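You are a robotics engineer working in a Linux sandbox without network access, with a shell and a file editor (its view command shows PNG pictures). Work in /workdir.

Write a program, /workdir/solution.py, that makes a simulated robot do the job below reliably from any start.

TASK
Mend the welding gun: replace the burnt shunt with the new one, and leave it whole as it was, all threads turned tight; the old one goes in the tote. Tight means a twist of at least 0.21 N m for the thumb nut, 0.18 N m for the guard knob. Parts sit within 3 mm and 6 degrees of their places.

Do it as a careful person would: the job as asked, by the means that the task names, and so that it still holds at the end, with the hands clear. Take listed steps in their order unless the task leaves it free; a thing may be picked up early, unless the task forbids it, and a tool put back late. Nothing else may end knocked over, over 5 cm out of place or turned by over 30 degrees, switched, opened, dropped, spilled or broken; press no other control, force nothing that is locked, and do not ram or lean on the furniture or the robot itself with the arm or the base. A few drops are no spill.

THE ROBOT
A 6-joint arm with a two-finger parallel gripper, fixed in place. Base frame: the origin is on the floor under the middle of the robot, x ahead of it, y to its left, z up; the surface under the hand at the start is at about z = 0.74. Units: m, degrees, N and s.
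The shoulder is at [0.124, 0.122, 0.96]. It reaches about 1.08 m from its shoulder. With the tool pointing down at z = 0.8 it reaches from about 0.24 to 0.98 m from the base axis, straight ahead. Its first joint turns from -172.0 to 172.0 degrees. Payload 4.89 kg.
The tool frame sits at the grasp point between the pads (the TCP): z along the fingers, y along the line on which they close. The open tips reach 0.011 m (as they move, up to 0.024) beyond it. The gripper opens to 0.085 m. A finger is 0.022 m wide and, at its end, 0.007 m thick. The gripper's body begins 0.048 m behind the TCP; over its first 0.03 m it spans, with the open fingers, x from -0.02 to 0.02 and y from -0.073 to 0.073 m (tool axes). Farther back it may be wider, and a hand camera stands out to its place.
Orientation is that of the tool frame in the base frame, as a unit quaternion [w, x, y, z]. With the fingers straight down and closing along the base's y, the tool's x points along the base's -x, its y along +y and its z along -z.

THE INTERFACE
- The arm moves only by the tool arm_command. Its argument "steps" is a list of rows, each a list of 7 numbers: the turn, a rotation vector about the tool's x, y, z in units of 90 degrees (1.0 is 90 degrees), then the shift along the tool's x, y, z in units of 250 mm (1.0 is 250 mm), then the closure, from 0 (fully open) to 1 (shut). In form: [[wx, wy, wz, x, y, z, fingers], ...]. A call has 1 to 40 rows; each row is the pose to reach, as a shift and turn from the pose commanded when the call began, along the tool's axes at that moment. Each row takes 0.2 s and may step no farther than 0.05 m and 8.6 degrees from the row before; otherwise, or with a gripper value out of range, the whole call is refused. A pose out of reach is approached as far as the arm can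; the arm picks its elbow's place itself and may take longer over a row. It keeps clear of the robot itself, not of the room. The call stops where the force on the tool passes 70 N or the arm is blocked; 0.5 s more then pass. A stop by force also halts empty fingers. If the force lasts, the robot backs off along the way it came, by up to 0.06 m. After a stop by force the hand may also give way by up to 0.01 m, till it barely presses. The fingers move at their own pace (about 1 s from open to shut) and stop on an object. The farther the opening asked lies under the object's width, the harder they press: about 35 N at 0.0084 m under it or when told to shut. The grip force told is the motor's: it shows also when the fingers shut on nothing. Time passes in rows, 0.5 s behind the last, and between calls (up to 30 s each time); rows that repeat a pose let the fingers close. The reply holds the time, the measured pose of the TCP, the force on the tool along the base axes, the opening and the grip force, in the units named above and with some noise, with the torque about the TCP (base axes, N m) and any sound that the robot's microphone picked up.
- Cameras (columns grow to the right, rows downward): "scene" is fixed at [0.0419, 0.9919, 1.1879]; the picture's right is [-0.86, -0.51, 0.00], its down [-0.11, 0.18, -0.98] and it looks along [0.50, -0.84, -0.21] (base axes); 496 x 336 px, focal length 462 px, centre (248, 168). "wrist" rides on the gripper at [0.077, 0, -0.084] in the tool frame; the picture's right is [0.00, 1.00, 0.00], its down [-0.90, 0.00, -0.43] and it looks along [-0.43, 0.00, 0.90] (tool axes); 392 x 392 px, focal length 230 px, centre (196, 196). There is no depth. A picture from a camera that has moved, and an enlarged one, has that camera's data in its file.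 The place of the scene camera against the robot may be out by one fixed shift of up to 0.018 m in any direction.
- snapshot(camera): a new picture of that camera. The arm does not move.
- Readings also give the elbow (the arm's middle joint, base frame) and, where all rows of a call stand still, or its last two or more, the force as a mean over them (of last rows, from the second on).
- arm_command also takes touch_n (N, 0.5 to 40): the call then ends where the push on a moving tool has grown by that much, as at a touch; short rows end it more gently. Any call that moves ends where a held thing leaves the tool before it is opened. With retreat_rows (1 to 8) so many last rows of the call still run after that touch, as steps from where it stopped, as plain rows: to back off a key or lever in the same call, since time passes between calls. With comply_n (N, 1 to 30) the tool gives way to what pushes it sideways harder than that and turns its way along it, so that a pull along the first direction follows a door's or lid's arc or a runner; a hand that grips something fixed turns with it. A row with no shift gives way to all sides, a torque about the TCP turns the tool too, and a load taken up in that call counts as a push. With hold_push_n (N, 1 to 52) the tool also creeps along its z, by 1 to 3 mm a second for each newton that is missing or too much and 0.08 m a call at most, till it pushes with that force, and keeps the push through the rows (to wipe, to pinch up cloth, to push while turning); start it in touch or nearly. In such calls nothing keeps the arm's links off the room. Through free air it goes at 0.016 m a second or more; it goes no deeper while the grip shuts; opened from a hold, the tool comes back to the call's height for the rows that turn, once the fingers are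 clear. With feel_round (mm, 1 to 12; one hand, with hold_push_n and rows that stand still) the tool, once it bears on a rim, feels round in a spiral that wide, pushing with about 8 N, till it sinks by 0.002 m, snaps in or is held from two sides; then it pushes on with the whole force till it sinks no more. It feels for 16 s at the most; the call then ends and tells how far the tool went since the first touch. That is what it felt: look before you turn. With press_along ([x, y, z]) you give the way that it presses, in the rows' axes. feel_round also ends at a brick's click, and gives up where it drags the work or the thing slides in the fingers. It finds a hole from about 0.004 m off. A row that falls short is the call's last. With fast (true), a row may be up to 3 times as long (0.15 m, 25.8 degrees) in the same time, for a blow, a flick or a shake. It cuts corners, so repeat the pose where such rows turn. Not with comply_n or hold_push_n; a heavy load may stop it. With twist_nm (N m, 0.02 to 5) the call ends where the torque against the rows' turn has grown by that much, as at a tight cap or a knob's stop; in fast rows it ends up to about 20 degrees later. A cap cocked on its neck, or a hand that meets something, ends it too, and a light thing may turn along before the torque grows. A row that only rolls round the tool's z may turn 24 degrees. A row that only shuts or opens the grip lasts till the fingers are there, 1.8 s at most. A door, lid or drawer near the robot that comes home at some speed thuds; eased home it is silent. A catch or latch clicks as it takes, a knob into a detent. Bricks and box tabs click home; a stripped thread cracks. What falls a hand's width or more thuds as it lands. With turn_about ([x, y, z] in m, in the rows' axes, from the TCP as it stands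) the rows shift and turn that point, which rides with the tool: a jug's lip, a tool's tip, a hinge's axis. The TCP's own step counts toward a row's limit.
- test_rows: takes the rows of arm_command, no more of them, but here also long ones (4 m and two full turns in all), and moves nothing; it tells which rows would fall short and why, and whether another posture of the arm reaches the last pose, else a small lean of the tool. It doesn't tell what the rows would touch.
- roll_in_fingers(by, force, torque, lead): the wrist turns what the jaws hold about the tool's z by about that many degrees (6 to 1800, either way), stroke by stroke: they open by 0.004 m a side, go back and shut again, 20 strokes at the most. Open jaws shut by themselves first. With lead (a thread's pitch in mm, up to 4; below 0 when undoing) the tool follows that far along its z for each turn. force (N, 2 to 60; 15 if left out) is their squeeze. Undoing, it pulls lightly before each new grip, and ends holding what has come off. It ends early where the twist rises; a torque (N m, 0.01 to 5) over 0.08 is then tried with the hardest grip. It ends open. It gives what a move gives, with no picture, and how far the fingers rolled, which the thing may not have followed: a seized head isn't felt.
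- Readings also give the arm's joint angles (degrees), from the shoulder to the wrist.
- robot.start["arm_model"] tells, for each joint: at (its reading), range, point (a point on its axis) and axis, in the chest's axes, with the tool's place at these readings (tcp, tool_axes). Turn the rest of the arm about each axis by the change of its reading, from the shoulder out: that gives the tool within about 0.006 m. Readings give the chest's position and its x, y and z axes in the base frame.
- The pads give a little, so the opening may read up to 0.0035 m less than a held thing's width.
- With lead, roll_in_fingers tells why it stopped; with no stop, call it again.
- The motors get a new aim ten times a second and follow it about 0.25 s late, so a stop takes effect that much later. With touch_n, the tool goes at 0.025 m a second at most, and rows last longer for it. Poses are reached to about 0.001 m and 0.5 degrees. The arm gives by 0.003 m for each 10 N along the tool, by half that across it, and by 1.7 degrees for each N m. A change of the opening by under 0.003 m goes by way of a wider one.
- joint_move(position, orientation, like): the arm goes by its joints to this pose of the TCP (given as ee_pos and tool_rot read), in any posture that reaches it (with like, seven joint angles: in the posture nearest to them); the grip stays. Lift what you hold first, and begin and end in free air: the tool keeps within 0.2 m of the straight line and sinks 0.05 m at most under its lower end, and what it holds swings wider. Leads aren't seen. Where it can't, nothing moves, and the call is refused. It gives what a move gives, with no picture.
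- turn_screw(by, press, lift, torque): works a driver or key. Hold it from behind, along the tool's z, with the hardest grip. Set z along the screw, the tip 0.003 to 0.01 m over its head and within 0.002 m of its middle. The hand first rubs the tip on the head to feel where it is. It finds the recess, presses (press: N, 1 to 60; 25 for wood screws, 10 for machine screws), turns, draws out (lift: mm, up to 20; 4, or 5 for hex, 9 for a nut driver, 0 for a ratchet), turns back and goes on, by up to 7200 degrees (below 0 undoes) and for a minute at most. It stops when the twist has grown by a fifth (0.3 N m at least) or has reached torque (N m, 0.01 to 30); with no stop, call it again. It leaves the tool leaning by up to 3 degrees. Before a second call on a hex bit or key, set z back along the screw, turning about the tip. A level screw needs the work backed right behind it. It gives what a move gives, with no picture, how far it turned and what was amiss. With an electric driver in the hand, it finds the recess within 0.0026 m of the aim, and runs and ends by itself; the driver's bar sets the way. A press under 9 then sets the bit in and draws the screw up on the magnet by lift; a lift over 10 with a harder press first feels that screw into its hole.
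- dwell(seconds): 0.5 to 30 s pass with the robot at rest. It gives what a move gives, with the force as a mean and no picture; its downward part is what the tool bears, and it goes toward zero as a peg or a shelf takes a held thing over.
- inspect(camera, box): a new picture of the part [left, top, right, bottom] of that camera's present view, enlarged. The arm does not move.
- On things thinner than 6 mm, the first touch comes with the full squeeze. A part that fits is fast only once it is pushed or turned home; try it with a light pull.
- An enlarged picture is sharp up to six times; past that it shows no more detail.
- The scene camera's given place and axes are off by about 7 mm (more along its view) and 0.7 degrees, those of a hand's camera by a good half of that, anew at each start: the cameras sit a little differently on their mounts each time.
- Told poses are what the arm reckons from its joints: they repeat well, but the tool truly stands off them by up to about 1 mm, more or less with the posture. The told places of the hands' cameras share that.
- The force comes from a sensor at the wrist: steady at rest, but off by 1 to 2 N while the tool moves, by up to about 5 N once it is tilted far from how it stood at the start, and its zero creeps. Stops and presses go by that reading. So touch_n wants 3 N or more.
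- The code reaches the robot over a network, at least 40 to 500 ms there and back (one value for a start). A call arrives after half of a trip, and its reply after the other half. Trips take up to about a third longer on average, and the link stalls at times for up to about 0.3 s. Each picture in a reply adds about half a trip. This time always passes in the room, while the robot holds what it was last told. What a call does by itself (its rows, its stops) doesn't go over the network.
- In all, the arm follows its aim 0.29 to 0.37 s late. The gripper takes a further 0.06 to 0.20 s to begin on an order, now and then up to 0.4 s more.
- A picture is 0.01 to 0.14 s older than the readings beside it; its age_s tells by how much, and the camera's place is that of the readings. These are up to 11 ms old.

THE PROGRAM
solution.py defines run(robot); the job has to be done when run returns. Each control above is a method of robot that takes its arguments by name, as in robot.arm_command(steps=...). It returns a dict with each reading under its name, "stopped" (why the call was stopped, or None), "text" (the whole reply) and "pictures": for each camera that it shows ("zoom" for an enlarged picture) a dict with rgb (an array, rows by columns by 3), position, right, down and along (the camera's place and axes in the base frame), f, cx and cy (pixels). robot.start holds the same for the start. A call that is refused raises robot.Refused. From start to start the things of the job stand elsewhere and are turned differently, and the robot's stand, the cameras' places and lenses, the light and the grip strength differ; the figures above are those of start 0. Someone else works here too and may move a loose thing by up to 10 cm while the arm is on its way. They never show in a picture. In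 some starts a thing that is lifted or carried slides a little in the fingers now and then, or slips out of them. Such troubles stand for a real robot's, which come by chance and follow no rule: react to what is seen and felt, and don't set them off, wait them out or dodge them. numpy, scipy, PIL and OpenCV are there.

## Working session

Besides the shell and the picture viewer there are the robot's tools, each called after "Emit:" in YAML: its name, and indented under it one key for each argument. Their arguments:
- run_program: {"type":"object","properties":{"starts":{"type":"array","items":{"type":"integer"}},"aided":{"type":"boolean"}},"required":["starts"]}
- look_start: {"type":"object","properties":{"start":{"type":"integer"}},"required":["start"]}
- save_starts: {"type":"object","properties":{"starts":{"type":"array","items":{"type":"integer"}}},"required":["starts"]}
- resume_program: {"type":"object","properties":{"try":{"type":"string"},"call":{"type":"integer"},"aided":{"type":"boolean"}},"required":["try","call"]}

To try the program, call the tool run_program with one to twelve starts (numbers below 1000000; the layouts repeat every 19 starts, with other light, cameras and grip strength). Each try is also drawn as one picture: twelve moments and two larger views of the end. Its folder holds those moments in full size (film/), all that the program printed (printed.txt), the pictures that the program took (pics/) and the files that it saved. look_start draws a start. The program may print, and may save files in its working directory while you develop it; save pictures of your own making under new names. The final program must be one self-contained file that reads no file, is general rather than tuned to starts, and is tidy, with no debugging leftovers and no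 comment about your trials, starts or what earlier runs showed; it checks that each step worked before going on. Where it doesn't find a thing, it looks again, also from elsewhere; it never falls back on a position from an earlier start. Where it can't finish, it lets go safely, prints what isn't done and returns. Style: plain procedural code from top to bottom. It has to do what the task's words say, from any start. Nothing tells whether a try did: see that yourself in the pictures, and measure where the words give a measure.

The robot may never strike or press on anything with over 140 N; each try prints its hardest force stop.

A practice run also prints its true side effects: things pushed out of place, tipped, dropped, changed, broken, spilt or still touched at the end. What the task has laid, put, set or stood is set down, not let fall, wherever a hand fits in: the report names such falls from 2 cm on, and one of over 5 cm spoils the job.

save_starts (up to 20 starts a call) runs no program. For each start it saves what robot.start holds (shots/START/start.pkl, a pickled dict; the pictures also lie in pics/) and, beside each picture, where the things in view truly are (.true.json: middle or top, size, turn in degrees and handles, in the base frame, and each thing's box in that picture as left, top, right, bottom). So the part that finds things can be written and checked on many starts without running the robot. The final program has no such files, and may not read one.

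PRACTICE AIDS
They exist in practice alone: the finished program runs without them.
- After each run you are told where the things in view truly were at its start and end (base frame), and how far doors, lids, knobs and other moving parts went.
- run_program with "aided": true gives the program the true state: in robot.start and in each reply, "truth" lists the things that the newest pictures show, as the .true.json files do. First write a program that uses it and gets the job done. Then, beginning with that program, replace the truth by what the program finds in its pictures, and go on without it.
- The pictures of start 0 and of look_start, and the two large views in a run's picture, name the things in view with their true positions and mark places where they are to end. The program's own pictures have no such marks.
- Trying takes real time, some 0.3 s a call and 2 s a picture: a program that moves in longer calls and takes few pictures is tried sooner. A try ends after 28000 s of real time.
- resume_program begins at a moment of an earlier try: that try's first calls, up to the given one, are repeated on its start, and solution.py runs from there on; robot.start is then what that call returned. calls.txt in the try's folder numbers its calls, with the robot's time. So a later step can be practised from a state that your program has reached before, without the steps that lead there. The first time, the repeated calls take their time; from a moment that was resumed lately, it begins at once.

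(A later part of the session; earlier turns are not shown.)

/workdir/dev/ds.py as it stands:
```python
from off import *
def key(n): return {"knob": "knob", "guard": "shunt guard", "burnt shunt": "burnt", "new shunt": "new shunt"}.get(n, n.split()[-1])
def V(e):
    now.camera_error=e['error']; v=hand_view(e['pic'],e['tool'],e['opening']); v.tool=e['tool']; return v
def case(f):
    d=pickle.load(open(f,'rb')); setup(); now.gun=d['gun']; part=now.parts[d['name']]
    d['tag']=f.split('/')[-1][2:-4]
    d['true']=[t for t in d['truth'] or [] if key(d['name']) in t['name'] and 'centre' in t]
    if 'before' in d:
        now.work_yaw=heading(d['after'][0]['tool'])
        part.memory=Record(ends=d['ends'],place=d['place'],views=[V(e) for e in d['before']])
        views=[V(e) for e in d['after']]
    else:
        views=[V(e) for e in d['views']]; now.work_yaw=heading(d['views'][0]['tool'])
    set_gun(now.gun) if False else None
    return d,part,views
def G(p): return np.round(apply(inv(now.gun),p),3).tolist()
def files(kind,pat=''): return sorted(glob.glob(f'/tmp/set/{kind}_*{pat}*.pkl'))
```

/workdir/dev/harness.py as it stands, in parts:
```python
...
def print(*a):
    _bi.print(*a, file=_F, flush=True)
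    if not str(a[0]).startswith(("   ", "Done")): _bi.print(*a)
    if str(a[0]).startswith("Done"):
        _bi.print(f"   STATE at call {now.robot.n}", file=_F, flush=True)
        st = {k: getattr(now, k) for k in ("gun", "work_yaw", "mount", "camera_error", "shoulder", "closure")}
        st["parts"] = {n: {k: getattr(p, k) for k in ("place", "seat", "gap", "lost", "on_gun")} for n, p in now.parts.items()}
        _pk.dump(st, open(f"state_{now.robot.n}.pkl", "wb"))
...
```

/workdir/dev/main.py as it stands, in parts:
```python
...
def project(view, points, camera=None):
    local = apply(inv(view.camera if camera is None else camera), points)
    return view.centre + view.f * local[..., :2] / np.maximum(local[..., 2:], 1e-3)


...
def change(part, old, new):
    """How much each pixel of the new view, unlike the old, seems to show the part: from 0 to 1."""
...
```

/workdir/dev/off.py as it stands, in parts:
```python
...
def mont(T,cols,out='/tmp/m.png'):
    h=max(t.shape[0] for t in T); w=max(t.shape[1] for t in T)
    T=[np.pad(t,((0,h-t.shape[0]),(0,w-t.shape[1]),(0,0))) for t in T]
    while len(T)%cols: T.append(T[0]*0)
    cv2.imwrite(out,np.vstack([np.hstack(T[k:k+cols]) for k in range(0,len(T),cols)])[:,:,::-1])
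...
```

```bash
cd /workdir; for s in 34 31; do echo == $s; grep -v "^   #" runs/037_start$s/log.txt | grep -v "^   @\|STATE\|CAL\|HOLD" | cut -c1-200 | head -100; done
```

```text
== 34
Done: find the gun, the tote and the new shunt.
DROP knob at [-0.023  0.226  0.15 ]
Trying again: the knob was let go on purpose.
   POINTS knob [[0.004, -0.024, 0.113]] TRUE [([0.324, 0.632, 0.015], -55, 90)]
   EXAM knob @17 0.49 ([0.016, -0.054, 0.108], [92.0, 0.0, 89.0]) from [0.004, -0.024, 0.113]
   EXAM knob @20 0.44 ([0.004, -0.066, 0.113], [115.0, 0.0, 5.0]) from [0.0, -0.052, 0.132]
   POINTS knob [[-0.402, 0.101, 0.015]] TRUE [([0.324, 0.632, 0.015], -55, 90)]
   LOCATE knob None TRUE [([0.324, 0.632, 0.015], -55, 90)] t 278.4
Trying again: the hand met something on its way.
   POINTS knob [[0.001, -0.02, 0.12]] TRUE [([0.324, 0.632, 0.015], -55, 90)]
   EXAM knob @27 0.42 ([0.016, -0.054, 0.108], [92.0, 0.0, 90.0]) from [0.001, -0.02, 0.12]
   EXAM knob @30 0.44 ([-0.001, -0.068, 0.111], [105.0, 0.0, 1.0]) from [0.0, -0.052, 0.132]
   POINTS knob [[-0.398, 0.118, 0.015]] TRUE [([0.324, 0.632, 0.015], -55, 90)]
   LOCATE knob None TRUE [([0.324, 0.632, 0.015], -55, 90)] t 340.5
Trying again: the hand met something on its way.
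   POINTS knob [[0.1, -0.084, 0.05], [0.004, -0.017, 0.12]] TRUE [([0.324, 0.632, 0.015], -55, 90)]
   EXAM knob @37 0.47 ([0.092, -0.114, 0.069], [83.0, -0.0, -91.0]) from [0.1, -0.084, 0.05]
   EXAM knob @40 0.42 ([0.016, -0.054, 0.109], [96.0, 0.0, 91.0]) from [0.004, -0.017, 0.12]
   EXAM knob @43 0.44 ([-0.0, -0.068, 0.112], [106.0, 0.0, -1.0]) from [0.0, -0.052, 0.132]
   POINTS knob [[-0.402, 0.115, 0.015], [-0.413, 0.153, 0.008]] TRUE [([0.324, 0.632, 0.015], -55, 90)]
   LOCATE knob None TRUE [([0.324, 0.632, 0.015], -55, 90)] t 435.4
Trying again: the hand met something on its way.
   POINTS knob [[0.004, -0.024, 0.113]] TRUE [([0.324, 0.632, 0.015], -55, 90)]
   EXAM knob @51 0.46 ([0.015, -0.054, 0.108], [96.0, 0.0, 89.0]) from [0.004, -0.024, 0.113]
   EXAM knob @54 0.46 ([0.014, -0.059, 0.115], [117.0, 0.0, 83.0]) from [0.0, -0.052, 0.132]
   POINTS knob [[-0.402, 0.143, 0.015], [-0.402, 0.1, 0.015]] TRUE [([0.324, 0.632, 0.015], -55, 90)]
   LOCATE knob None TRUE [([0.324, 0.632, 0.015], -55, 90)] t 499.4
Trying again: the hand met something on its way.
   POINTS knob [[0.001, -0.02, 0.12], [0.093, -0.063, 0.085]] TRUE [([0.324, 0.632, 0.015], -55, 90)]
   EXAM knob @61 0.42 ([0.016, -0.054, 0.108], [95.0, 0.0, 90.0]) from [0.001, -0.02, 0.12]
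   EXAM knob @64 0.43 ([0.093, -0.104, 0.082], [87.0, -0.0, -91.0]) from [0.093, -0.063, 0.085]
   EXAM knob @67 0.44 ([-0.001, -0.07, 0.111], [84.0, 0.0, -2.0]) from [0.0, -0.052, 0.132]
   POINTS knob [[-0.409, 0.143, 0.008], [-0.402, 0.093, 0.015]] TRUE [([0.324, 0.632, 0.015], -55, 90)]
   LOCATE knob None TRUE [([0.324, 0.632, 0.015], -55, 90)] t 590.2
Trying again: the hand met something on its way.
   POINTS knob [[0.008, -0.013, 0.127], [0.008, -0.063, 0.064], [0.004, -0.101, 0.015]] TRUE [([0.324, 0.632, 0.015], -55, 90)]
   EXAM knob @74 0.41 ([0.016, -0.054, 0.109], [93.0, 0.0, 91.0]) from [0.008, -0.013, 0.127]
   EXAM knob @77 0.32 ([-0.023, -0.093, 0.098], [85.0, 0.0, 152.0]) from [0.008, -0.063, 0.064]
   EXAM knob @80 0.35 ([0.013, -0.069, 0.01], [99.0, 0.0, -137.0]) from [0.004, -0.101, 0.015]
   EXAM knob @83 0.5 ([0.016, -0.051, 0.108], [92.0, -0.0, 89.0]) from [0.0, -0.052, 0.132]
   POINTS knob [[-0.409, 0.143, 0.008], [-0.402, 0.094, 0.015]] TRUE [([0.324, 0.632, 0.015], -55, 90)]
   LOCATE knob None TRUE [([0.324, 0.632, 0.015], -55, 90)] t 704.6
Trying again: the hand met something on its way.
   POINTS knob [[0.1, -0.098, 0.043]] TRUE [([0.324, 0.632, 0.015], -55, 90)]
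   EXAM knob @90 0.47 ([0.092, -0.114, 0.068], [84.0, 0.0, -91.0]) from [0.1, -0.098, 0.043]
   EXAM knob @93 0.44 ([0.004, -0.066, 0.114], [115.0, 0.0, 6.0]) from [0.0, -0.052, 0.132]
   POINTS knob [[-0.398, 0.118, 0.015]] TRUE [([0.324, 0.632, 0.015], -55, 90)]
   LOCATE knob None TRUE [([0.324, 0.632, 0.015], -55, 90)] t 774.0
Trying again: the hand met something on its way.
   POINTS knob [[0.004, -0.024, 0.113]] TRUE [([0.324, 0.632, 0.015], -55, 90)]
   EXAM knob @100 0.45 ([0.015, -0.054, 0.108], [95.0, -0.0, 88.0]) from [0.004, -0.024, 0.113]
   EXAM knob @103 0.4 ([0.0, -0.066, 0.112], [114.0, 0.0, -2.0]) from [0.0, -0.052, 0.132]
   POINTS knob [[-0.402, 0.101, 0.015], [-0.409, 0.143, 0.008]] TRUE [([0.324, 0.632, 0.015], -55, 90)]
   LOCATE knob None TRUE [([0.324, 0.632, 0.015], -55, 90)] t 834.1
Trying again: the hand met something on its way.
   POINTS knob [[0.001, -0.02, 0.12]] TRUE [([0.324, 0.632, 0.015], -55, 90)]
   EXAM knob @110 0.43 ([0.016, -0.054, 0.108], [92.0, 0.0, 90.0]) from [0.001, -0.02, 0.12]
   EXAM knob @113 0.39 ([-0.0, -0.066, 0.112], [114.0, 0.0, -2.0]) from [0.0, -0.052, 0.132]
   POINTS knob [[-0.409, 0.143, 0.008], [-0.402, 0.094, 0.015]] TRUE [([0.324, 0.632, 0.015], -55, 90)]
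   LOCATE knob None TRUE [([0.324, 0.632, 0.015], -55, 90)] t 892.2
Trying again: the hand met something on its way.
   POINTS knob [[0.004, -0.016, 0.127]] TRUE [([0.324, 0.632, 0.015], -55, 90)]
   EXAM knob @120 0.43 ([0.016, -0.054, 0.109], [96.0, 0.0, 91.0]) from [0.004, -0.016, 0.127]
   EXAM knob @123 0.44 ([0.004, -0.066, 0.114], [116.0, 0.0, 6.0]) from [0.0, -0.052, 0.132]
   POINTS knob [[-0.402, 0.136, 0.015], [-0.402, 0.094, 0.015]] TRUE [([0.324, 0.632, 0.015], -55, 90)]
   LOCATE knob None TRUE [([0.324, 0.632, 0.015], -55, 90)] t 950.9
Trying again: the hand met something on its way.
   POINTS knob [[0.004, -0.024, 0.113]] TRUE [([0.324, 0.632, 0.015], -55, 90)]
   EXAM knob @130 0.34 ([0.015, -0.044, 0.106], [92.0, 0.0, 89.0]) from [0.004, -0.024, 0.113]
   EXAM knob @133 0.44 ([0.004, -0.067, 0.114], [116.0, 0.0, 7.0]) from [0.0, -0.052, 0.132]
   POINTS knob [[-0.409, 0.143, 0.008], [-0.402, 0.093, 0.015]] TRUE [([0.324, 0.632, 0.015], -55, 90)]
   LOCATE knob None TRUE [([0.324, 0.632, 0.015], -55, 90)] t 1005.8
Stopped: the hand met something on its way. Not done: take off the knob; take off the guard; take off the front nut; take off the rear nut; take off the front washer; take off the rear washer; lay the
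== 31
Done: find the gun, the tote and the new shunt.
Done: take off the knob.
Done: take off the guard.
Done: take off the front nut.
Done: take off the rear nut.
Done: take off the front washer.
Done: take off the rear washer.
DROP burnt shunt at [ 0.01  -0.046  0.151]
Trying again: the burnt shunt was let go on purpose.
   POINTS burnt shunt [[-0.031, 0.003, 0.078]] TRUE [([0.0, 0.001, 0.091], 0, 0)]
   SILH 0.62 ([-0.001, -0.001, 0.091], [5.0, 2.0, -0.0])
   LOCATE burnt shunt ([-0.001, 0.001, 0.092], [0.0, 0.0, 180.0]) TRUE [([0.0, 0.001, 0.091], 0, 0)] t 720.7
DROP burnt shunt at [0.    0.001 0.15 ]
Trying again: the burnt shunt was let go on purpose.
   POINTS burnt shunt [[-0.028, 0.001, 0.085]] TRUE [([0.002, -0.001, 0.091], 0, 0)]
   SILH 0.64 ([0.001, -0.002, 0.09], [3.0, -2.0, -0.0])
   LOCATE burnt shunt ([-0.0, 0.003, 0.095], [13.0, -0.0, -180.0]) TRUE [([0.002, -0.001, 0.091], 0, 0)] t 796.5
   FETCH burnt shunt merit 0.0087 ease 0.01 tcp [-0.0, 0.009, 0.119] h -180 up [0.0, -0.22, -0.97] w 0.05 awk 10 stance up [0.0, 0.0, -1.0]
   POINTS burnt shunt [[-0.028, -0.0, 0.092]] TRUE [([0.002, -0.001, 0.091], 0, 0)]
   SILH 0.66 ([0.001, -0.003, 0.09], [4.0, -0.0, -0.0])
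   LOCATE burnt shunt ([0.001, -0.0, 0.092], [0.0, 0.0, -180.0]) TRUE [([0.002, -0.001, 0.091], 0, 0)] t 854.9
DROP burnt shunt at [ 0.035 -0.161  0.152]
Trying again: the burnt shunt was let go on purpose.
   POINTS burnt shunt [[-0.016, -0.096, 0.029]] TRUE [([-0.01, -0.085, 0.026], 120, 90)]
   SILH 0.37 ([-0.011, -0.087, 0.027], [-108.0, 1.0, 67.0])
   POINTS burnt shunt [] TRUE [([-0.01, -0.085, 0.026], 120, 90)]
   POINTS burnt shunt [] TRUE [([-0.01, -0.085, 0.026], 120, 90)]
   POINTS burnt shunt [] TRUE [([-0.01, -0.085, 0.026], 120, 90)]
   POINTS burnt shunt [] TRUE [([-0.01, -0.085, 0.026], 120, 90)]
   POINTS burnt shunt [] TRUE [([-0.01, -0.085, 0.026], 120, 90)]
   POINTS burnt shunt [] TRUE [([-0.01, -0.085, 0.026], 120, 90)]
   LOCATE burnt shunt ([-0.011, -0.087, 0.027], [-108.0, 1.0, 67.0]) TRUE [([-0.01, -0.085, 0.026], 120, 90)] t 1005.2
   FETCH burnt shunt merit -0.0215 ease -0.0166 tcp [-0.019, -0.084, 0.037] h 158 up [-0.47, -0.03, -0.88] w 0.062 awk 35 stance up [0.87, 0.0, -0.5]
Trying again: the hand met something on its way.
   POINTS burnt shunt [[-0.016, -0.095, 0.029]] TRUE [([-0.01, -0.085, 0.026], 120, 90)]
   SILH 0.37 ([-0.012, -0.086, 0.028], [-107.0, 2.0, 67.0])
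   POINTS burnt shunt [] TRUE [([-0.01, -0.085, 0.026], 120, 90)]
   POINTS burnt shunt [] TRUE [([-0.01, -0.085, 0.026], 120, 90)]
   POINTS burnt shunt [] TRUE [([-0.01, -0.085, 0.026], 120, 90)]
   POINTS burnt shunt [] TRUE [([-0.01, -0.085, 0.026], 120, 90)]
   POINTS burnt shunt [] TRUE [([-0.01, -0.085, 0.026], 120, 90)]
   POINTS burnt shunt [] TRUE [([-0.01, -0.085, 0.026], 120, 90)]
   LOCATE burnt shunt ([-0.012, -0.086, 0.028], [-107.0, 2.0, 67.0]) TRUE [([-0.01, -0.085, 0.026], 120, 90)] t 1134.1
   FETCH burnt shunt merit -0.0317 ease -0.0169 tcp [-0.013, -0.126, 0.046] h -117 up [0.25, -0.3, -0.92] w 0.024 awk 72 stance up [0.0, 0.41, -0.91]
   POINTS burnt shunt [[-0.016, -0.096, 0.029]] TRUE [([-0.01, -0.085, 0.026], 120, 90)]
   SILH 0.37 ([-0.011, -0.086, 0.028], [-107.0, 4.0, 67.0])
   POINTS burnt shunt [] TRUE [([-0.01, -0.085, 0.026], 120, 90)]
   POINTS burnt shunt [] TRUE [([-0.01, -0.085, 0.026], 120, 90)]
   POINTS burnt shunt [] TRUE [([-0.01, -0.085, 0.026], 120, 90)]
   POINTS burnt shunt [] TRUE [([-0.01, -0.085, 0.026], 120, 90)]
   POINTS burnt shunt [] TRUE [([-0.01, -0.085, 0.026], 120, 90)]
   POINTS burnt shunt [] TRUE [([-0.01, -0.085, 0.026], 120, 90)]
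   LOCATE burnt shunt ([-0.011, -0.086, 0.028], [-107.0, 4.0, 67.0]) TRUE [([-0.01, -0.085, 0.026], 120, 90)] t 1283.0
   FETCH burnt shunt merit -0.0318 ease -0.0183 tcp [-0.012, -0.126, 0.047] h 64 up [-0.23, 0.29, -0.93] w 0.024 awk 72 stance up [0.0, -0.41, -0.91]
   LIFT True calls 2 shift [0.0, 0.0]
   POINTS burnt shunt [[-0.11, 0.327, 0.015]] TRUE [([-0.104, 0.333, 0.016], -117, 90)]
   SILH 0.25 ([-0.106, 0.332, 0.017], [91.0, 1.0, 63.0])
   POINTS burnt shunt [[-0.11, 0.327, 0.015]] TRUE [([-0.104, 0.333, 0.016], -117, 90)]
   SILH 0.25 ([-0.106, 0.332, 0.017], [91.0, 1.0, 63.0])
   POINTS burnt shunt [[-0.097, 0.343, 0.015]] TRUE [([-0.104, 0.333, 0.016], -117, 90)]
   SILH 0.24 ([-0.105, 0.332, 0.019], [82.0, -0.0, 63.0])
   POINTS burnt shunt [[-0.109, 0.337, 0.015]] TRUE [([-0.104, 0.333, 0.016], -117, 90)]
   SILH 0.39 ([-0.109, 0.329, 0.022], [-177.0, 27.0, 57.0])
   POINTS burnt shunt [[-0.101, 0.336, 0.008]] TRUE [([-0.104, 0.333, 0.016], -117, 90)]
   SILH 0.0 ([-0.199, 0.336, 0.159], [18.0, 29.0, 98.0])
   POINTS burnt shunt [[-0.099, 0.343, 0.015]] TRUE [([-0.104, 0.333, 0.016], -117, 90)]
   LOCATE burnt shunt ([-0.109, 0.329, 0.022], [-177.0, 27.0, 57.0]) TRUE [([-0.104, 0.333, 0.016], -117, 90)] t 1493.0
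   FETCH burnt shunt merit -0.0054 ease 0.0094 tcp [-0.112, 0.32, 0.061] h -126 up [-0.47, 0.05, -0.88] w 0.05 awk 80 stance up [0.87, 0.0, -0.5]
Trying again: the burnt shunt does not stand level yet.
   POINTS burnt shunt [[-0.11, 0.327, 0.015]] TRUE [([-0.104, 0.333, 0.016], -117, 90)]
   SILH 0.24 ([-0.106, 0.332, 0.017], [90.0, -1.0, 63.0])
   POINTS burnt shunt [[-0.11, 0.327, 0.015]] TRUE [([-0.104, 0.333, 0.016], -117, 90)]
   SILH 0.24 ([-0.106, 0.332, 0.017], [90.0, -0.0, 63.0])
   POINTS burnt shunt [[-0.097, 0.343, 0.015]] TRUE [([-0.104, 0.333, 0.016], -117, 90)]
   SILH 0.25 ([-0.106, 0.331, 0.02], [80.0, -1.0, 63.0])
   POINTS burnt shunt [[-0.109, 0.337, 0.015]] TRUE [([-0.104, 0.333, 0.016], -117, 90)]
   SILH 0.38 ([-0.109, 0.326, 0.022], [-175.0, 27.0, 53.0])
   POINTS burnt shunt [[-0.101, 0.336, 0.008]] TRUE [([-0.104, 0.333, 0.016], -117, 90)]
   SILH 0.0 ([-0.198, 0.337, 0.159], [20.0, -7.0, 91.0])
   POINTS burnt shunt [[-0.099, 0.343, 0.015]] TRUE [([-0.104, 0.333, 0.016], -117, 90)]
   LOCATE burnt shunt ([-0.109, 0.326, 0.022], [-175.0, 27.0, 53.0]) TRUE [([-0.104, 0.333, 0.016], -117, 90)] t 1657.3
   FETCH burnt shunt merit -0.0068 ease 0.0079 tcp [-0.127, 0.299, 0.068] h -132 up [-0.47, 0.08, -0.88] w 0.05 awk 79 stance up [0.87, 0.0, -0.5]
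   POINTS burnt shunt [[-0.111, 0.327, 0.015]] TRUE [([-0.104, 0.333, 0.016], -117, 90)]
   SILH 0.24 ([-0.106, 0.332, 0.017], [92.0, -0.0, 63.0])
   POINTS burnt shunt [[-0.111, 0.327, 0.015]] TRUE [([-0.104, 0.333, 0.016], -117, 90)]
   SILH 0.24 ([-0.106, 0.332, 0.017], [92.0, -0.0, 63.0])
   POINTS burnt shunt [[-0.096, 0.343, 0.015]] TRUE [([-0.104, 0.333, 0.016], -117, 90)]
   SILH 0.27 ([-0.107, 0.33, 0.024], [82.0, 2.0, 62.0])
   POINTS burnt shunt [[-0.109, 0.337, 0.015]] TRUE [([-0.104, 0.333, 0.016], -117, 90)]
   SILH 0.4 ([-0.109, 0.326, 0.023], [-174.0, 28.0, 54.0])
   POINTS burnt shunt [[-0.1, 0.336, 0.008]] TRUE [([-0.104, 0.333, 0.016], -117, 90)]
   LOCATE burnt shunt ([-0.109, 0.326, 0.023], [-174.0, 28.0, 54.0]) TRUE [([-0.104, 0.333, 0.016], -117, 90)] t 1797.7
   FETCH burnt shunt merit -0.0079 ease 0.0066 tcp [-0.127, 0.298, 0.068] h 48 up [0.5, -0.09, -0.86] w 0.05 awk 77 stance up [-0.87, 0.0, -0.5]
   POINTS burnt shunt [[-0.11, 0.327, 0.015]] TRUE [([-0.104, 0.333, 0.016], -117, 90)]
   SILH 0.21 ([-0.106, 0.33, 0.018], [91.0, 2.0, 63.0])
   POINTS burnt shunt [[-0.11, 0.327, 0.015]] TRUE [([-0.104, 0.333, 0.016], -117, 90)]
   SILH 0.21 ([-0.106, 0.33, 0.018], [91.0, 2.0, 63.0])
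   POINTS burnt shunt [[-0.097, 0.342, 0.015]] TRUE [([-0.104, 0.333, 0.016], -117, 90)]
   SILH 0.32 ([-0.105, 0.332, 0.019], [81.0, -0.0, 63.0])
   POINTS burnt shunt [[-0.109, 0.337, 0.015]] TRUE [([-0.104, 0.333, 0.016], -117, 90)]
```

```bash
cd /workdir; for s in 35 32; do echo == $s; grep -v "^   #" runs/037_start$s/log.txt | grep -v "^   @\|STATE\|CAL\|HOLD" | cut -c1-180 | head -105; done
```

```text
== 35
Done: find the gun, the tote and the new shunt.
Done: take off the knob.
DROP guard at [-0.162 -0.157  0.151]
Trying again: the guard was let go on purpose.
   POINTS guard [[-0.208, -0.152, 0.015], [-0.06, -0.017, 0.064]] TRUE [([-0.205, -0.15, 0.018], -28, 1)]
   SILH 0.9 ([-0.203, -0.152, 0.017], [-2.0, -0.0, -28.0])
   LOCATE guard ([-0.205, -0.151, 0.016], [0.0, 0.0, 152.0]) TRUE [([-0.205, -0.15, 0.018], -28, 1)] t 265.5
Done: take off the guard.
Done: take off the front nut.
Done: take off the rear nut.
DROP front washer at [-0.169 -0.     0.019]
Trying again: the front washer was let go on purpose.
   POINTS front washer [[-0.169, 0.007, 0.008]] TRUE [([-0.169, 0.001, 0.005], -15, 0)]
   EXAM front washer @46 1.15 ([-0.169, 0.0, 0.005], [0.0, 0.0, 180.0]) from [-0.169, 0.007, 0.008]
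   LOCATE front washer ([-0.169, 0.0, 0.005], [0.0, 0.0, 180.0]) TRUE [([-0.169, 0.001, 0.005], -15, 0)] t 683.5
Done: take off the front washer.
Done: take off the rear washer.
Trying again: the burnt shunt slipped out of the fingers.
   POINTS burnt shunt [[0.033, 0.0, 0.085]] TRUE [([-0.001, 0.001, 0.091], 0, 0)]
   SILH 0.52 ([-0.005, -0.0, 0.089], [-1.0, -0.0, -0.0])
   LOCATE burnt shunt ([-0.001, -0.0, 0.092], [0.0, 0.0, 180.0]) TRUE [([-0.001, 0.001, 0.091], 0, 0)] t 867.5
Done: lay the burnt shunt in the tote.
DROP new shunt at [-0.046  0.058  0.15 ]
Trying again: the new shunt was let go on purpose.
   POINTS new shunt [[-0.151, 0.066, 0.022]] TRUE [([-0.128, 0.051, 0.024], 144, 153)]
   SILH 0.39 ([-0.143, 0.061, 0.026], [12.0, 2.0, 142.0])
   POINTS new shunt [[-0.151, 0.066, 0.022]] TRUE [([-0.128, 0.051, 0.024], 144, 153)]
   SILH 0.35 ([-0.143, 0.061, 0.023], [7.0, 0.0, 145.0])
   POINTS new shunt [[-0.158, 0.074, 0.015]] TRUE [([-0.128, 0.051, 0.024], 144, 153)]
   SILH 0.4 ([-0.143, 0.059, 0.026], [3.0, 3.0, -37.0])
   POINTS new shunt [[-0.155, 0.074, 0.015]] TRUE [([-0.128, 0.051, 0.024], 144, 153)]
   SILH 0.4 ([-0.149, 0.062, 0.023], [-162.0, 26.0, -32.0])
   POINTS new shunt [[-0.169, 0.071, 0.015]] TRUE [([-0.128, 0.051, 0.024], 144, 153)]
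   LOCATE new shunt ([-0.149, 0.062, 0.023], [-162.0, 26.0, -32.0]) TRUE [([-0.128, 0.051, 0.024], 144, 153)] t 1078.3
   FETCH new shunt merit -0.0084 ease 0.0064 tcp [-0.162, 0.059, 0.061] h 131 up [-0.45, 0.28, -0.85] w 0.05 awk 80 stance up [0.87, 0.0, -0.5]
   POINTS new shunt [[-0.155, 0.07, 0.015]] TRUE [([-0.128, 0.051, 0.024], 144, 153)]
   SILH 0.43 ([-0.144, 0.06, 0.025], [-11.0, -1.0, -38.0])
   POINTS new shunt [[-0.155, 0.07, 0.015]] TRUE [([-0.128, 0.051, 0.024], 144, 153)]
   SILH 0.37 ([-0.144, 0.061, 0.024], [-8.0, -1.0, -35.0])
   POINTS new shunt [[-0.159, 0.074, 0.015]] TRUE [([-0.128, 0.051, 0.024], 144, 153)]
   LOCATE new shunt ([-0.144, 0.06, 0.025], [-11.0, -1.0, -38.0]) TRUE [([-0.128, 0.051, 0.024], 144, 153)] t 1174.5
   FETCH new shunt merit 0.0028 ease 0.0047 tcp [-0.145, 0.059, 0.039] h -128 up [-0.24, -0.02, -0.97] w 0.062 awk 14 stance up [-0.28, 0.0, -0.96]
   POINTS new shunt [[-0.155, 0.07, 0.015]] TRUE [([-0.128, 0.051, 0.024], 144, 153)]
   SILH 0.32 ([-0.143, 0.059, 0.024], [13.0, 1.0, 142.0])
   POINTS new shunt [[-0.155, 0.07, 0.015]] TRUE [([-0.128, 0.051, 0.024], 144, 153)]
   SILH 0.31 ([-0.142, 0.06, 0.022], [-5.0, 0.0, -36.0])
   POINTS new shunt [[-0.162, 0.077, 0.015]] TRUE [([-0.128, 0.051, 0.024], 144, 153)]
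   SILH 0.48 ([-0.143, 0.059, 0.022], [1.0, 0.0, -36.0])
   LOCATE new shunt ([-0.143, 0.059, 0.022], [1.0, 0.0, -36.0]) TRUE [([-0.128, 0.051, 0.024], 144, 153)] t 1270.7
   FETCH new shunt merit 0.0043 ease 0.0066 tcp [-0.148, 0.062, 0.045] h -37 up [0.5, -0.01, -0.87] w 0.05 awk 15 stance up [0.34, 0.0, -0.94]
   LIFT True calls 2 shift [-0.0, 0.0]
Trying again: the new shunt does not stand level yet.
   POINTS new shunt [[-0.159, 0.304, 0.015]] TRUE [([-0.178, 0.267, 0.021], 60, 165)]
   SILH 0.81 ([-0.174, 0.275, 0.033], [0.0, 9.0, 60.0])
   LOCATE new shunt ([-0.174, 0.275, 0.033], [0.0, 9.0, 60.0]) TRUE [([-0.178, 0.267, 0.021], 60, 165)] t 1381.9
   FETCH new shunt merit 0.0082 ease 0.0095 tcp [-0.173, 0.277, 0.057] h -120 up [0.0, 0.01, -1.0] w 0.05 awk 10 stance up [0.0, 0.0, -1.0]
   POINTS new shunt [[-0.159, 0.304, 0.015]] TRUE [([-0.178, 0.267, 0.021], 60, 165)]
   SILH 0.78 ([-0.174, 0.276, 0.031], [-0.0, 7.0, 60.0])
   LOCATE new shunt ([-0.174, 0.276, 0.031], [-0.0, 7.0, 60.0]) TRUE [([-0.178, 0.267, 0.021], 60, 165)] t 1455.5
   FETCH new shunt merit 0.0082 ease 0.0095 tcp [-0.173, 0.278, 0.045] h 150 up [0.0, -0.13, -0.99] w 0.062 awk 10 stance up [0.0, 0.0, -1.0]
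   POINTS new shunt [[-0.159, 0.304, 0.015]] TRUE [([-0.178, 0.267, 0.021], 60, 165)]
   SILH 0.8 ([-0.175, 0.275, 0.033], [-0.0, 9.0, 60.0])
   LOCATE new shunt ([-0.175, 0.275, 0.033], [-0.0, 9.0, 60.0]) TRUE [([-0.178, 0.267, 0.021], 60, 165)] t 1525.7
   FETCH new shunt merit 0.0074 ease 0.0087 tcp [-0.174, 0.277, 0.058] h 60 up [0.0, 0.0, -1.0] w 0.05 awk 10 stance up [0.0, 0.0, -1.0]
Trying again: the new shunt does not stand level yet.
   POINTS new shunt [[-0.159, 0.304, 0.015]] TRUE [([-0.178, 0.267, 0.021], 60, 165)]
   SILH 0.84 ([-0.184, 0.26, 0.022], [-175.0, 15.0, 59.0])
   LOCATE new shunt ([-0.184, 0.26, 0.022], [-175.0, 15.0, 59.0]) TRUE [([-0.178, 0.267, 0.021], 60, 165)] t 1600.0
   FETCH new shunt merit -0.0079 ease 0.0053 tcp [-0.205, 0.221, 0.056] h 50 up [0.86, -0.08, -0.5] w 0.05 awk 60 stance up [-0.87, 0.0, -0.5]
   LIFT True calls 2 shift [-0.0, -0.0]
Trying again: the new shunt slipped out of the fingers.
   POINTS new shunt [[-0.188, 0.055, 0.015]] TRUE [([-0.195, 0.057, 0.016], 86, 90)]
   SILH 0.38 ([-0.197, 0.054, 0.023], [108.0, 2.0, 86.0])
   POINTS new shunt [[-0.192, 0.065, 0.015]] TRUE [([-0.195, 0.057, 0.016], 86, 90)]
   SILH 0.38 ([-0.197, 0.054, 0.026], [106.0, 7.0, 85.0])
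   POINTS new shunt [[-0.191, 0.055, 0.022]] TRUE [([-0.195, 0.057, 0.016], 86, 90)]
   SILH 0.33 ([-0.198, 0.055, 0.038], [12.0, -2.0, 87.0])
   POINTS new shunt [[-0.191, 0.053, 0.022]] TRUE [([-0.195, 0.057, 0.016], 86, 90)]
   SILH 0.32 ([-0.198, 0.053, 0.037], [12.0, -8.0, 88.0])
   POINTS new shunt [] TRUE [([-0.195, 0.057, 0.016], 86, 90)]
   POINTS new shunt [[-0.204, 0.097, 0.015]] TRUE [([-0.195, 0.057, 0.016], 86, 90)]
   LOCATE new shunt ([-0.197, 0.054, 0.023], [108.0, 2.0, 86.0]) TRUE [([-0.195, 0.057, 0.016], 86, 90)] t 1773.2
   FETCH new shunt merit -0.0002 ease 0.0061 tcp [-0.188, 0.053, 0.033] h 175 up [0.5, -0.03, -0.87] w 0.062 awk 46 stance up [-0.69, 0.14, -0.71]
   LIFT True calls 2 shift [0.0, 0.0]
   POINTS new shunt [[-0.098, 0.311, 0.008]] TRUE [([-0.136, 0.334, 0.021], -30, 0)]
   SILH 0.65 ([-0.131, 0.328, 0.026], [-0.0, 4.0, -29.0])
   LOCATE new shunt ([-0.136, 0.334, 0.022], [0.0, 0.0, 150.0]) TRUE [([-0.136, 0.334, 0.021], -30, 0)] t 1881.3
Done: fit the new shunt.
Done: fit the rear washer.
Done: fit the front washer.
Done: fit the rear nut.
Done: fit the front nut.
Done: fit the guard.
Trying again: the knob is not where it was.
   POINTS knob [] TRUE [([-0.224, -0.144, 0.016], 35, 90)]
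   EXAM knob @258 0.7 ([-0.223, -0.144, 0.015], [96.0, 0.0, -54.0]) from [-0.19, -0.121, 0.011]
   LOCATE knob ([-0.223, -0.144, 0.015], [96.0, 0.0, -54.0]) TRUE [([-0.224, -0.144, 0.016], 35, 90)] t 2559.8
   FETCH knob merit 0.0054 ease 0.0092 tcp [-0.231, -0.15, 0.026] h -144 up [-0.47, -0.0, -0.88] w 0.048 awk 25 stance up [0.87, 0.0, -0.5]
   LIFT True calls 2 shift [-0.0, 0.0]
   POINTS knob [[-0.186, 0.122, 0.008], [-0.214, -0.119, 0.008]] TRUE [([-0.189, 0.119, 0.011], -54, 0)]
   EXAM knob @269 0.83 ([-0.19, 0.12, 0.01], [22.0, 0.0, -3.0]) from [-0.186, 0.122, 0.008]
   LOCATE knob ([-0.19, 0.12, 0.01], [22.0, 0.0, -3.0]) TRUE [([-0.189, 0.119, 0.011], -54, 0)] t 2680.5
   FETCH knob merit 0.0084 ease 0.0099 tcp [-0.191, 0.114, 0.028] h 161 up [0.0, 0.36, -0.93] w 0.048 awk 10 stance up [0.0, 0.0, -1.0]
   LIFT True calls 2 shift [0.001, 0.0]
   POINTS knob [] TRUE [([-0.194, 0.117, 0.011], -94, 0)]
== 32
Done: find the gun, the tote and the new shunt.
Done: take off the knob.
DROP guard at [-0.17  -0.289  0.152]
Trying again: the guard was let go on purpose.
   POINTS guard [[-0.153, -0.215, 0.008], [-0.068, -0.003, 0.106]] TRUE [([-0.165, -0.253, 0.016], -13, 0)]
   SILH 0.73 ([-0.161, -0.257, 0.018], [-3.0, 0.0, -13.0])
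   LOCATE guard ([-0.165, -0.252, 0.016], [0.0, 0.0, 167.0]) TRUE [([-0.165, -0.253, 0.016], -13, 0)] t 266.1
Done: take off the guard.
Done: take off the front nut.
DROP rear nut at [-0.132  0.066  0.149]
Trying again: the rear nut was let go on purpose.
   POINTS rear nut [[-0.134, 0.101, 0.008], [-0.123, 0.069, 0.12]] TRUE [([-0.291, -0.06, 0.009], 18, 0), ([-0.138, 0.092, 0.014], -141, 90)]
   EXAM rear nut @41 1.07 ([-0.138, 0.093, 0.014], [91.0, -0.0, 129.0]) from [-0.134, 0.101, 0.008]
   LOCATE rear nut ([-0.138, 0.093, 0.014], [91.0, -0.0, 129.0]) TRUE [([-0.291, -0.06, 0.009], 18, 0), ([-0.138, 0.092, 0.014], -141, 90)] t 615.0
   FETCH rear nut merit -0.011 ease -0.0013 tcp [-0.143, 0.093, 0.03] h 39 up [0.0, 0.26, -0.97] w 0.0474 awk 50 stance up [0.87, 0.0, -0.5]
   LIFT True calls 2 shift [0.0, 0.0]
   POINTS rear nut [[-0.228, 0.098, 0.008], [-0.122, 0.12, 0.015]] TRUE [([-0.291, -0.06, 0.009], 18, 0), ([-0.226, 0.095, 0.009], 31, 0)]
   EXAM rear nut @52 1.2 ([-0.227, 0.095, 0.009], [0.0, 0.0, 180.0]) from [-0.228, 0.098, 0.008]
   LOCATE rear nut ([-0.227, 0.095, 0.009], [0.0, 0.0, 180.0]) TRUE [([-0.291, -0.06, 0.009], 18, 0), ([-0.226, 0.095, 0.009], 31, 0)] t 728.1
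Done: take off the rear nut.
DROP front washer at [-0.17   0.     0.105]
Trying again: the front washer was let go on purpose.
   POINTS front washer [[-0.155, 0.015, 0.008]] TRUE [([-0.158, 0.008, 0.015], -105, 90)]
   EXAM front washer @69 1.14 ([-0.158, 0.008, 0.014], [90.0, 0.0, -15.0]) from [-0.155, 0.015, 0.008]
   LOCATE front washer ([-0.158, 0.008, 0.014], [90.0, 0.0, -15.0]) TRUE [([-0.158, 0.008, 0.015], -105, 90)] t 865.1
   FETCH front washer merit 0.0037 ease 0.0083 tcp [-0.16, 0.0, 0.025] h 75 up [0.71, 0.0, -0.71] w 0.049 awk 26 stance up [-0.59, 0.0, -0.81]
   LIFT True calls 2 shift [0.0, -0.0]
   POINTS front washer [[-0.151, 0.029, 0.008]] TRUE [([-0.17, -0.0, 0.005], -18, 0), ([0.065, -0.0, 0.081], 0, 0)]
   EXAM front washer @80 1.15 ([-0.169, 0.0, 0.005], [0.0, 0.0, 180.0]) from [-0.151, 0.029, 0.008]
   LOCATE front washer ([-0.169, 0.0, 0.005], [0.0, 0.0, 180.0]) TRUE [([-0.17, -0.0, 0.005], -18, 0), ([0.065, -0.0, 0.081], 0, 0)] t 973.8
Done: take off the front washer.
DROP rear washer at [0.068 0.105 0.088]
Trying again: the rear washer was let go on purpose.
   POINTS rear washer [[0.068, 0.107, 0.092], [0.082, 0.142, 0.015], [0.047, 0.071, 0.148], [0.104, 0.107, 0.008]] TRUE [([-0.17, -0.0, 0.005], -18, 0), ([0.068, 0.104, 0.093], -17
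   EXAM rear washer @97 1.16 ([0.068, 0.105, 0.093], [0.0, 0.0, 180.0]) from [0.068, 0.107, 0.092]
   LOCATE rear washer ([0.068, 0.105, 0.093], [0.0, 0.0, 180.0]) TRUE [([-0.17, -0.0, 0.005], -18, 0), ([0.068, 0.104, 0.093], -17, 0)] t 1113.9
Done: take off the rear washer.
Done: lay the burnt shunt in the tote.
Done: fit the new shunt.
Done: fit the rear washer.
Done: fit the front washer.
Done: fit the rear nut.
Done: fit the front nut.
Done: fit the guard.
Done: fit the knob.
```

```bash
cd /workdir; for d in runs/0[12][0-9]_* runs/03*; do f=$d/log.txt; [ -f $f ] || f=$d/printed.txt; n=$(grep -c "^Done" $f); s=$(grep "slipped" $f | sed 's/.*the \(.*\) slipped.*/\1/' | tr '\n' ','); m=$(grep -c "not where it was" $f); t=$(tail -1 $d/calls.txt | cut -c1-30); echo "$(basename $d) done=$n moved=$m slips=$s"; done
```

```text
010_start0 done=0 moved=0 slips=
011_start0 done=0 moved=0 slips=
012_start1 done=0 moved=0 slips=
012_start10 done=0 moved=0 slips=
012_start15 done=0 moved=0 slips=
012_start17 done=0 moved=0 slips=
012_start18 done=0 moved=0 slips=
012_start3 done=0 moved=0 slips=
012_start4 done=0 moved=0 slips=
012_start5 done=0 moved=0 slips=
012_start6 done=0 moved=0 slips=
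012_start9 done=0 moved=0 slips=
013_start0 done=0 moved=0 slips=
014_start0 done=1 moved=0 slips=
015_start0 done=5 moved=0 slips=front washer,
016_start0 done=6 moved=0 slips=front washer,rear washer,
017_start0 done=0 moved=0 slips=
018_start0 done=0 moved=0 slips=
019_start0 done=0 moved=0 slips=
020_start0 done=0 moved=0 slips=rear washer,
021_start0 done=0 moved=0 slips=
022_start0 done=0 moved=0 slips=
023_start0 done=0 moved=0 slips=
024_start0 done=0 moved=0 slips=
025_start0 done=0 moved=0 slips=rear washer,
026_start0 done=1 moved=0 slips=
027_start0 done=1 moved=0 slips=
028_start0 done=9 moved=0 slips=
029_start15 done=10 moved=0 slips=front washer,front washer,
029_start18 done=15 moved=0 slips=
029_start4 done=15 moved=0 slips=
029_start7 done=0 moved=0 slips=
030_start0 done=15 moved=0 slips=new shunt,
030_start15 done=15 moved=0 slips=front washer,
030_start5 done=15 moved=0 slips=guard,
030_start7 done=7 moved=0 slips=
031_start1 done=15 moved=0 slips=
031_start7 done=15 moved=0 slips=
031_start8 done=15 moved=0 slips=front washer,
031_start9 done=15 moved=0 slips=
032_start1 done=0 moved=0 slips=
033_start1 done=0 moved=0 slips=
034_start1 done=0 moved=0 slips=
035_start10 done=15 moved=0 slips=
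035_start11 done=15 moved=1 slips=rear washer,guard,
035_start12 done=15 moved=0 slips=
035_start13 done=1 moved=0 slips=knob,
035_start14 done=13 moved=1 slips=
035_start2 done=13 moved=3 slips=
035_start3 done=14 moved=1 slips=rear nut,front washer,front washer,front nut,
035_start6 done=12 moved=9 slips=front nut,
036_start19 done=6 moved=0 slips=front nut,front nut,guard,front nut,
036_start20 done=6 moved=0 slips=front nut,
036_start21 done=6 moved=0 slips=guard,
036_start22 done=6 moved=0 slips=
036_start23 done=6 moved=0 slips=
036_start24 done=6 moved=1 slips=new shunt,
036_start25 done=6 moved=0 slips=
036_start26 done=6 moved=1 slips=new shunt,
036_start27 done=6 moved=0 slips=
036_start28 done=6 moved=0 slips=
036_start29 done=6 moved=0 slips=
036_start30 done=6 moved=0 slips=guard,
037_start31 done=7 moved=0 slips=
037_start32 done=15 moved=0 slips=
037_start33 done=1 moved=0 slips=
037_start34 done=1 moved=0 slips=
037_start35 done=14 moved=1 slips=burnt shunt,new shunt,knob,knob,
037_start36 done=1 moved=0 slips=
```

```bash
cd /workdir; grep -n "met something" -B7 runs/037_start34/log.txt | head -24 | cut -c1-260; cat dev/stats.py | head -40
```

```text
114-   #122 t261 arm_3  p[0.4931, 0.567, 0.9618] h-135.0 tl0.3 j7 -3.2 F[0.21, 0.35, 0.25] Tz0.0 o0.0504 
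115-   #124 t263 arm_6  p[0.6425, 0.5596, 0.9615] h-135.1 tl0.2 j7 -10.7 F[0.67, 0.33, 0.58] Tz0.01 o0.0504 
116-   #125 t265 arm_3  p[0.6424, 0.5596, 0.9616] h-135.1 tl0.2 j7 -10.6 F[0.01, 0.25, 0.39] Tz0.0 o0.0504 
117-   EXAM knob @20 0.44 ([0.004, -0.066, 0.113], [115.0, 0.0, 5.0]) from [0.0, -0.052, 0.132]
118-   POINTS knob [[-0.402, 0.101, 0.015]] TRUE [([0.324, 0.632, 0.015], -55, 90)]
119-   #127 t278 arm_8  p[0.7416, 0.7457, 0.9778] h-134.8 tl30.0 j7 -5.1 F[0.3, 1.5, 0.47] Tz-0.08 o0.0504 the upper arm leant on something, up to 70 N | hardest press of base, trunk or arm so far: 70 N | stops so far: 1 | stopped in row 8: the arm was blocked
120-   LOCATE knob None TRUE [([0.324, 0.632, 0.015], -55, 90)] t 278.4
121:Trying again: the hand met something on its way.
--
139-   #150 t324 arm_9  p[0.486, 0.715, 0.9616] h-134.8 tl0.0 j7 4.8 F[0.02, 0.46, 0.08] Tz0.0 o0.0504 hardest press of base, trunk or arm so far: 70 N | stops so far: 1
140-   #152 t326 arm_6  p[0.4937, 0.5674, 0.9616] h-134.8 tl0.0 j7 -3.4 F[0.56, -0.58, 0.01] Tz0.01 o0.0504 hardest press of base, trunk or arm so far: 70 N | stops so far: 1
141-   #154 t329 arm_6  p[0.6422, 0.56, 0.9616] h-134.8 tl0.0 j7 -10.8 F[0.62, 0.09, 0.44] Tz0.01 o0.0504 hardest press of base, trunk or arm so far: 70 N | stops so far: 1
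142-   EXAM knob @30 0.44 ([-0.001, -0.068, 0.111], [105.0, 0.0, 1.0]) from [0.0, -0.052, 0.132]
143-   POINTS knob [[-0.398, 0.118, 0.015]] TRUE [([0.324, 0.632, 0.015], -55, 90)]
144-   #156 t340 arm_8  p[0.7558, 0.7352, 0.967] h-134.9 tl29.0 j7 -6.0 F[0.2, 2.73, 2.19] Tz-0.07 o0.0504 the upper arm leant on something, up to 36 N | hardest press of base, trunk or arm so far: 70 N | stops so far: 2 | stopped in row 8: the arm was blocked
145-   LOCATE knob None TRUE [([0.324, 0.632, 0.015], -55, 90)] t 340.5
146:Trying again: the hand met something on its way.
--
177-   #196 t421 arm_3  p[0.6418, 0.5595, 0.9619] h-135.0 tl0.2 j7 -10.8 F[0.1, -0.14, 0.07] Tz0.0 o0.0504 hardest press of base, trunk or arm so far: 70 N | stops so far: 2
178-   EXAM knob @43 0.44 ([-0.0, -0.068, 0.112], [106.0, 0.0, -1.0]) from [0.0, -0.052, 0.132]
179-   POINTS knob [[-0.402, 0.115, 0.015], [-0.413, 0.153, 0.008]] TRUE [([0.324, 0.632, 0.015], -55, 90)]
180-   #198 t432 arm_8  p[0.756, 0.7412, 0.9667] h-135.4 tl30.3 j7 -5.4 F[0.22, 1.25, 0.6] Tz-0.04 o0.0504 the upper arm leant on something, up to 35 N | hardest press of base, trunk or arm so far: 70 N | stops so far: 2
181-   #199 t434 arm_3  p[0.7558, 0.7417, 0.9581] h-134.6 tl30.1 j7 -6.0 F[-0.04, 0.77, -0.04] Tz-0.05 o0.0504 the upper arm leant on something, up to 35 N | hardest press of base, trunk or arm so far: 70 N | stops so far: 2
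182-   #201 t435 arm_5  p[0.8153, 0.6815, 0.967] h-135.2 tl30.3 j7 -10.2 F[-0.75, -0.05, 0.1] Tz-0.13 o0.0504 the upper arm leant on something, up to 76 N | hardest press of base, trunk or arm so far: 76 N | stops so far: 3 | stopped in row 5: the arm was bloc
import re,glob,sys,collections,numpy as np
S=collections.defaultdict(list)
for pat in sys.argv[1:]:
  for f in glob.glob(f'/workdir/runs/{pat}*/log.txt'):
    for l in open(f):
        m=re.match(r'\s+@(\d+) (.+?) (OK|NONE) r([\d.]+) free=(\w+) score([\d.]+) sup([\d.]+) vis([\d.]+) merit([\d.]+) next[\d.]+ at.* tl([\d.]+) err\(\[(.*?)\], (.*?), (.*?)\)',l)
        if not m: continue
        e=np.array(eval('['+m[11]+']')); tt=m[13]
        good=np.linalg.norm(e[:2])<5 and (abs(e[2])<6 or 'tote' in m[2]) and (tt=='None' or float(tt)<12 or (float(tt)>168 and ('nut' in m[2] or 'washer' in m[2])))
        r=float(m[4]); name=m[2] if 'shunt' in m[2] else m[2].split()[-1]
        S[name,'far' if r>0.2 else 'lvl' if r==0.025 else 'seat' if r==0.006 else 'near',good].append((float(m[9]),f.split('/')[-2][:3]+'s'+f.split('/')[-2][9:]+'@'+m[1],e[2],float(m[10])))
for k in sorted(S):
    v=sorted(S[k],reverse=not k[2]); z=[x[2] for x in v]
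    print(k,len(v),[x[:2] for x in v[:3]],'median',v[len(v)//2][0],*(('dz',min(z),max(z),'tilt',max(x[3] for x in v)) if k[2] else ()))
```

View /workdir/runs/037_start34/film.png

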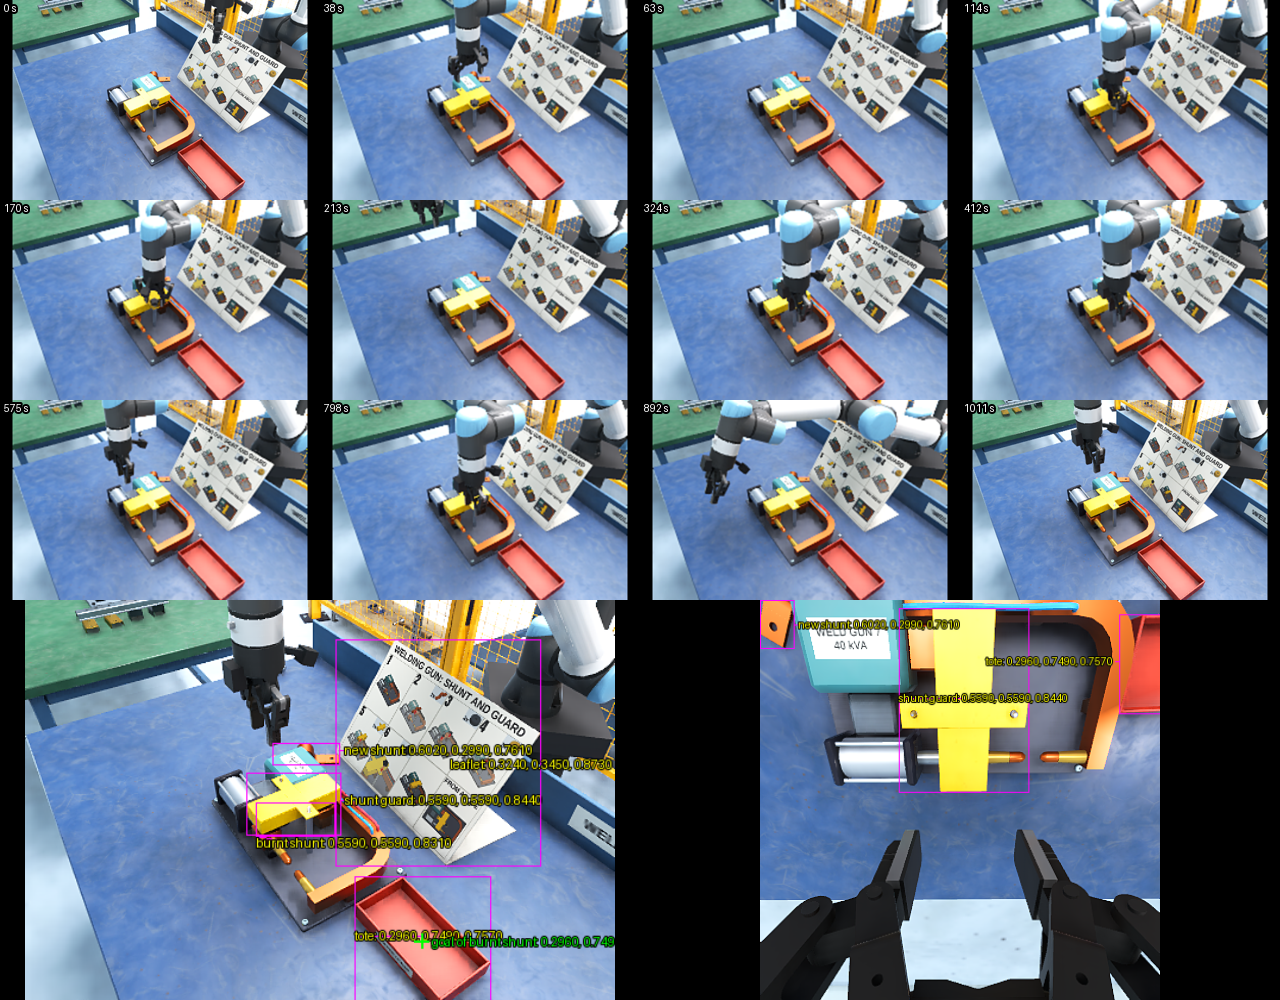

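```bash
cd /workdir/dev; cat mkset.py; cat l2.py | head -30
```

```text
# gather all drops/exams into compact per-case pickles
import os
from off import *
os.makedirs('/tmp/set',exist_ok=True)
def key(n): return {"knob": "knob", "guard": "shunt guard", "burnt shunt": "burnt", "new shunt": "new shunt"}.get(n, n.split()[-1])
def slim(e): return dict(pic=e['pic'],tool=e['tool'],opening=e['opening'],error=e['error'])
rows=[]
for run in sorted(glob.glob('/workdir/runs/03[2-9]*')+glob.glob('/workdir/runs/0[4-9]*')):
    if not os.path.exists(run+'/drops.pkl'): continue
    tag=run.split('/')[-1].replace('_start','s')
    if glob.glob(f'/tmp/set/d_{tag}_*'): continue
    try: L=load_log(run)
    except Exception as ex: print(tag,'bad',ex); continue
    D=pickle.load(open(run+'/drops.pkl','rb'))
    for k,d in enumerate(D):
        if max(d['after'])>=len(L) or 'ends' not in d: continue
        d=dict(d); d['before']=[slim(L[i]) for i in d['before']]; d['idx']=d['after']; d['after']=[slim(L[i]) for i in d['after']]
        pickle.dump(d,open(f'/tmp/set/d_{tag}_{k:02d}.pkl','wb'))
    if os.path.exists(run+'/exams.pkl'):
        for k,d in enumerate(pickle.load(open(run+'/exams.pkl','rb'))):
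            if max(d['views'])>=len(L): continue
            d=dict(d); d['idx']=d['views']; d['views']=[slim(L[i]) for i in d['views']]
            pickle.dump(d,open(f'/tmp/set/e_{tag}_{k:02d}.pkl','wb'))
    print(tag,len(L),len(D))
import sys
from ds import *
T=[]
for tag in sys.argv[1:]:
    d,part,views=case(f'/tmp/set/d_{tag}.pkl')
    maps=[evidence(part,o,n) for o,n in zip(part.memory.views,views)]
    for v in views:
        im=np.clip(v.image,0,255).astype('u1').copy()
        for t in d['true']:
            x,y=project(v,np.array(t['centre'])); cv2.circle(im,(int(x),int(y)),22,(255,0,255),1)
        cv2.putText(im,tag+' '+d['name'],(3,14),0,0.5,(0,255,0)); T.append(cv2.resize(im,None,fx=.62,fy=.62,interpolation=cv2.INTER_AREA))
    for m in maps: T.append(cv2.resize(np.dstack([m*255]*3).astype('u1'),None,fx=.62,fy=.62,interpolation=cv2.INTER_AREA))
mont(T,8)
```

```bash
cd /workdir/dev; python mkset.py; cat > l8.py <<'EOF'
import sys
from ds import *
T=[]
for tag in sys.argv[1:]:
    d,part,views=case(f'/tmp/set/d_{tag}.pkl')
    maps=[change(part,o,n) for o,n in zip(part.memory.views,views)]
    c=np.array(d['true'][0]['centre']); A=[];B=[]
    for v,m in zip(views,maps):
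        x,y=project(v,c)
        crop=lambda im: cv2.resize(cv2.getRectSubPix(np.clip(im,0,255).astype('u1'),(120,120),(float(x),float(y))),None,fx=2,fy=2)
        A.append(crop(v.image)); B.append(crop(np.dstack([m*255,(m>0.4)*255,part.kind.tint(v.image)*120])))
    T+=A+B
mont(T,8)
EOF
python l8.py 037s35_03 037s35_11 037s35_18 037s31_03 037s31_24; for f in 037s35_03 037s35_11 037s35_18 037s31_03 037s31_24; do python -c "
from ds import *
d,p,v=case('/tmp/set/d_$f.pkl'); print(d['name'],[(G(t['centre']),t['tilt']) for t in d['true']])"; done
```

```text
032s1 133 9
037s31 299 52
037s32 166 6
037s33 233 22
037s34 136 22
037s35 419 40
037s36 177 15
new shunt [([-0.128, 0.051, 0.024], 153)]
new shunt [([-0.128, 0.051, 0.024], 153)]
new shunt [([-0.195, 0.057, 0.016], 90)]
burnt shunt [([-0.01, -0.085, 0.026], 90)]
burnt shunt [([-0.104, 0.333, 0.016], 90)]
```

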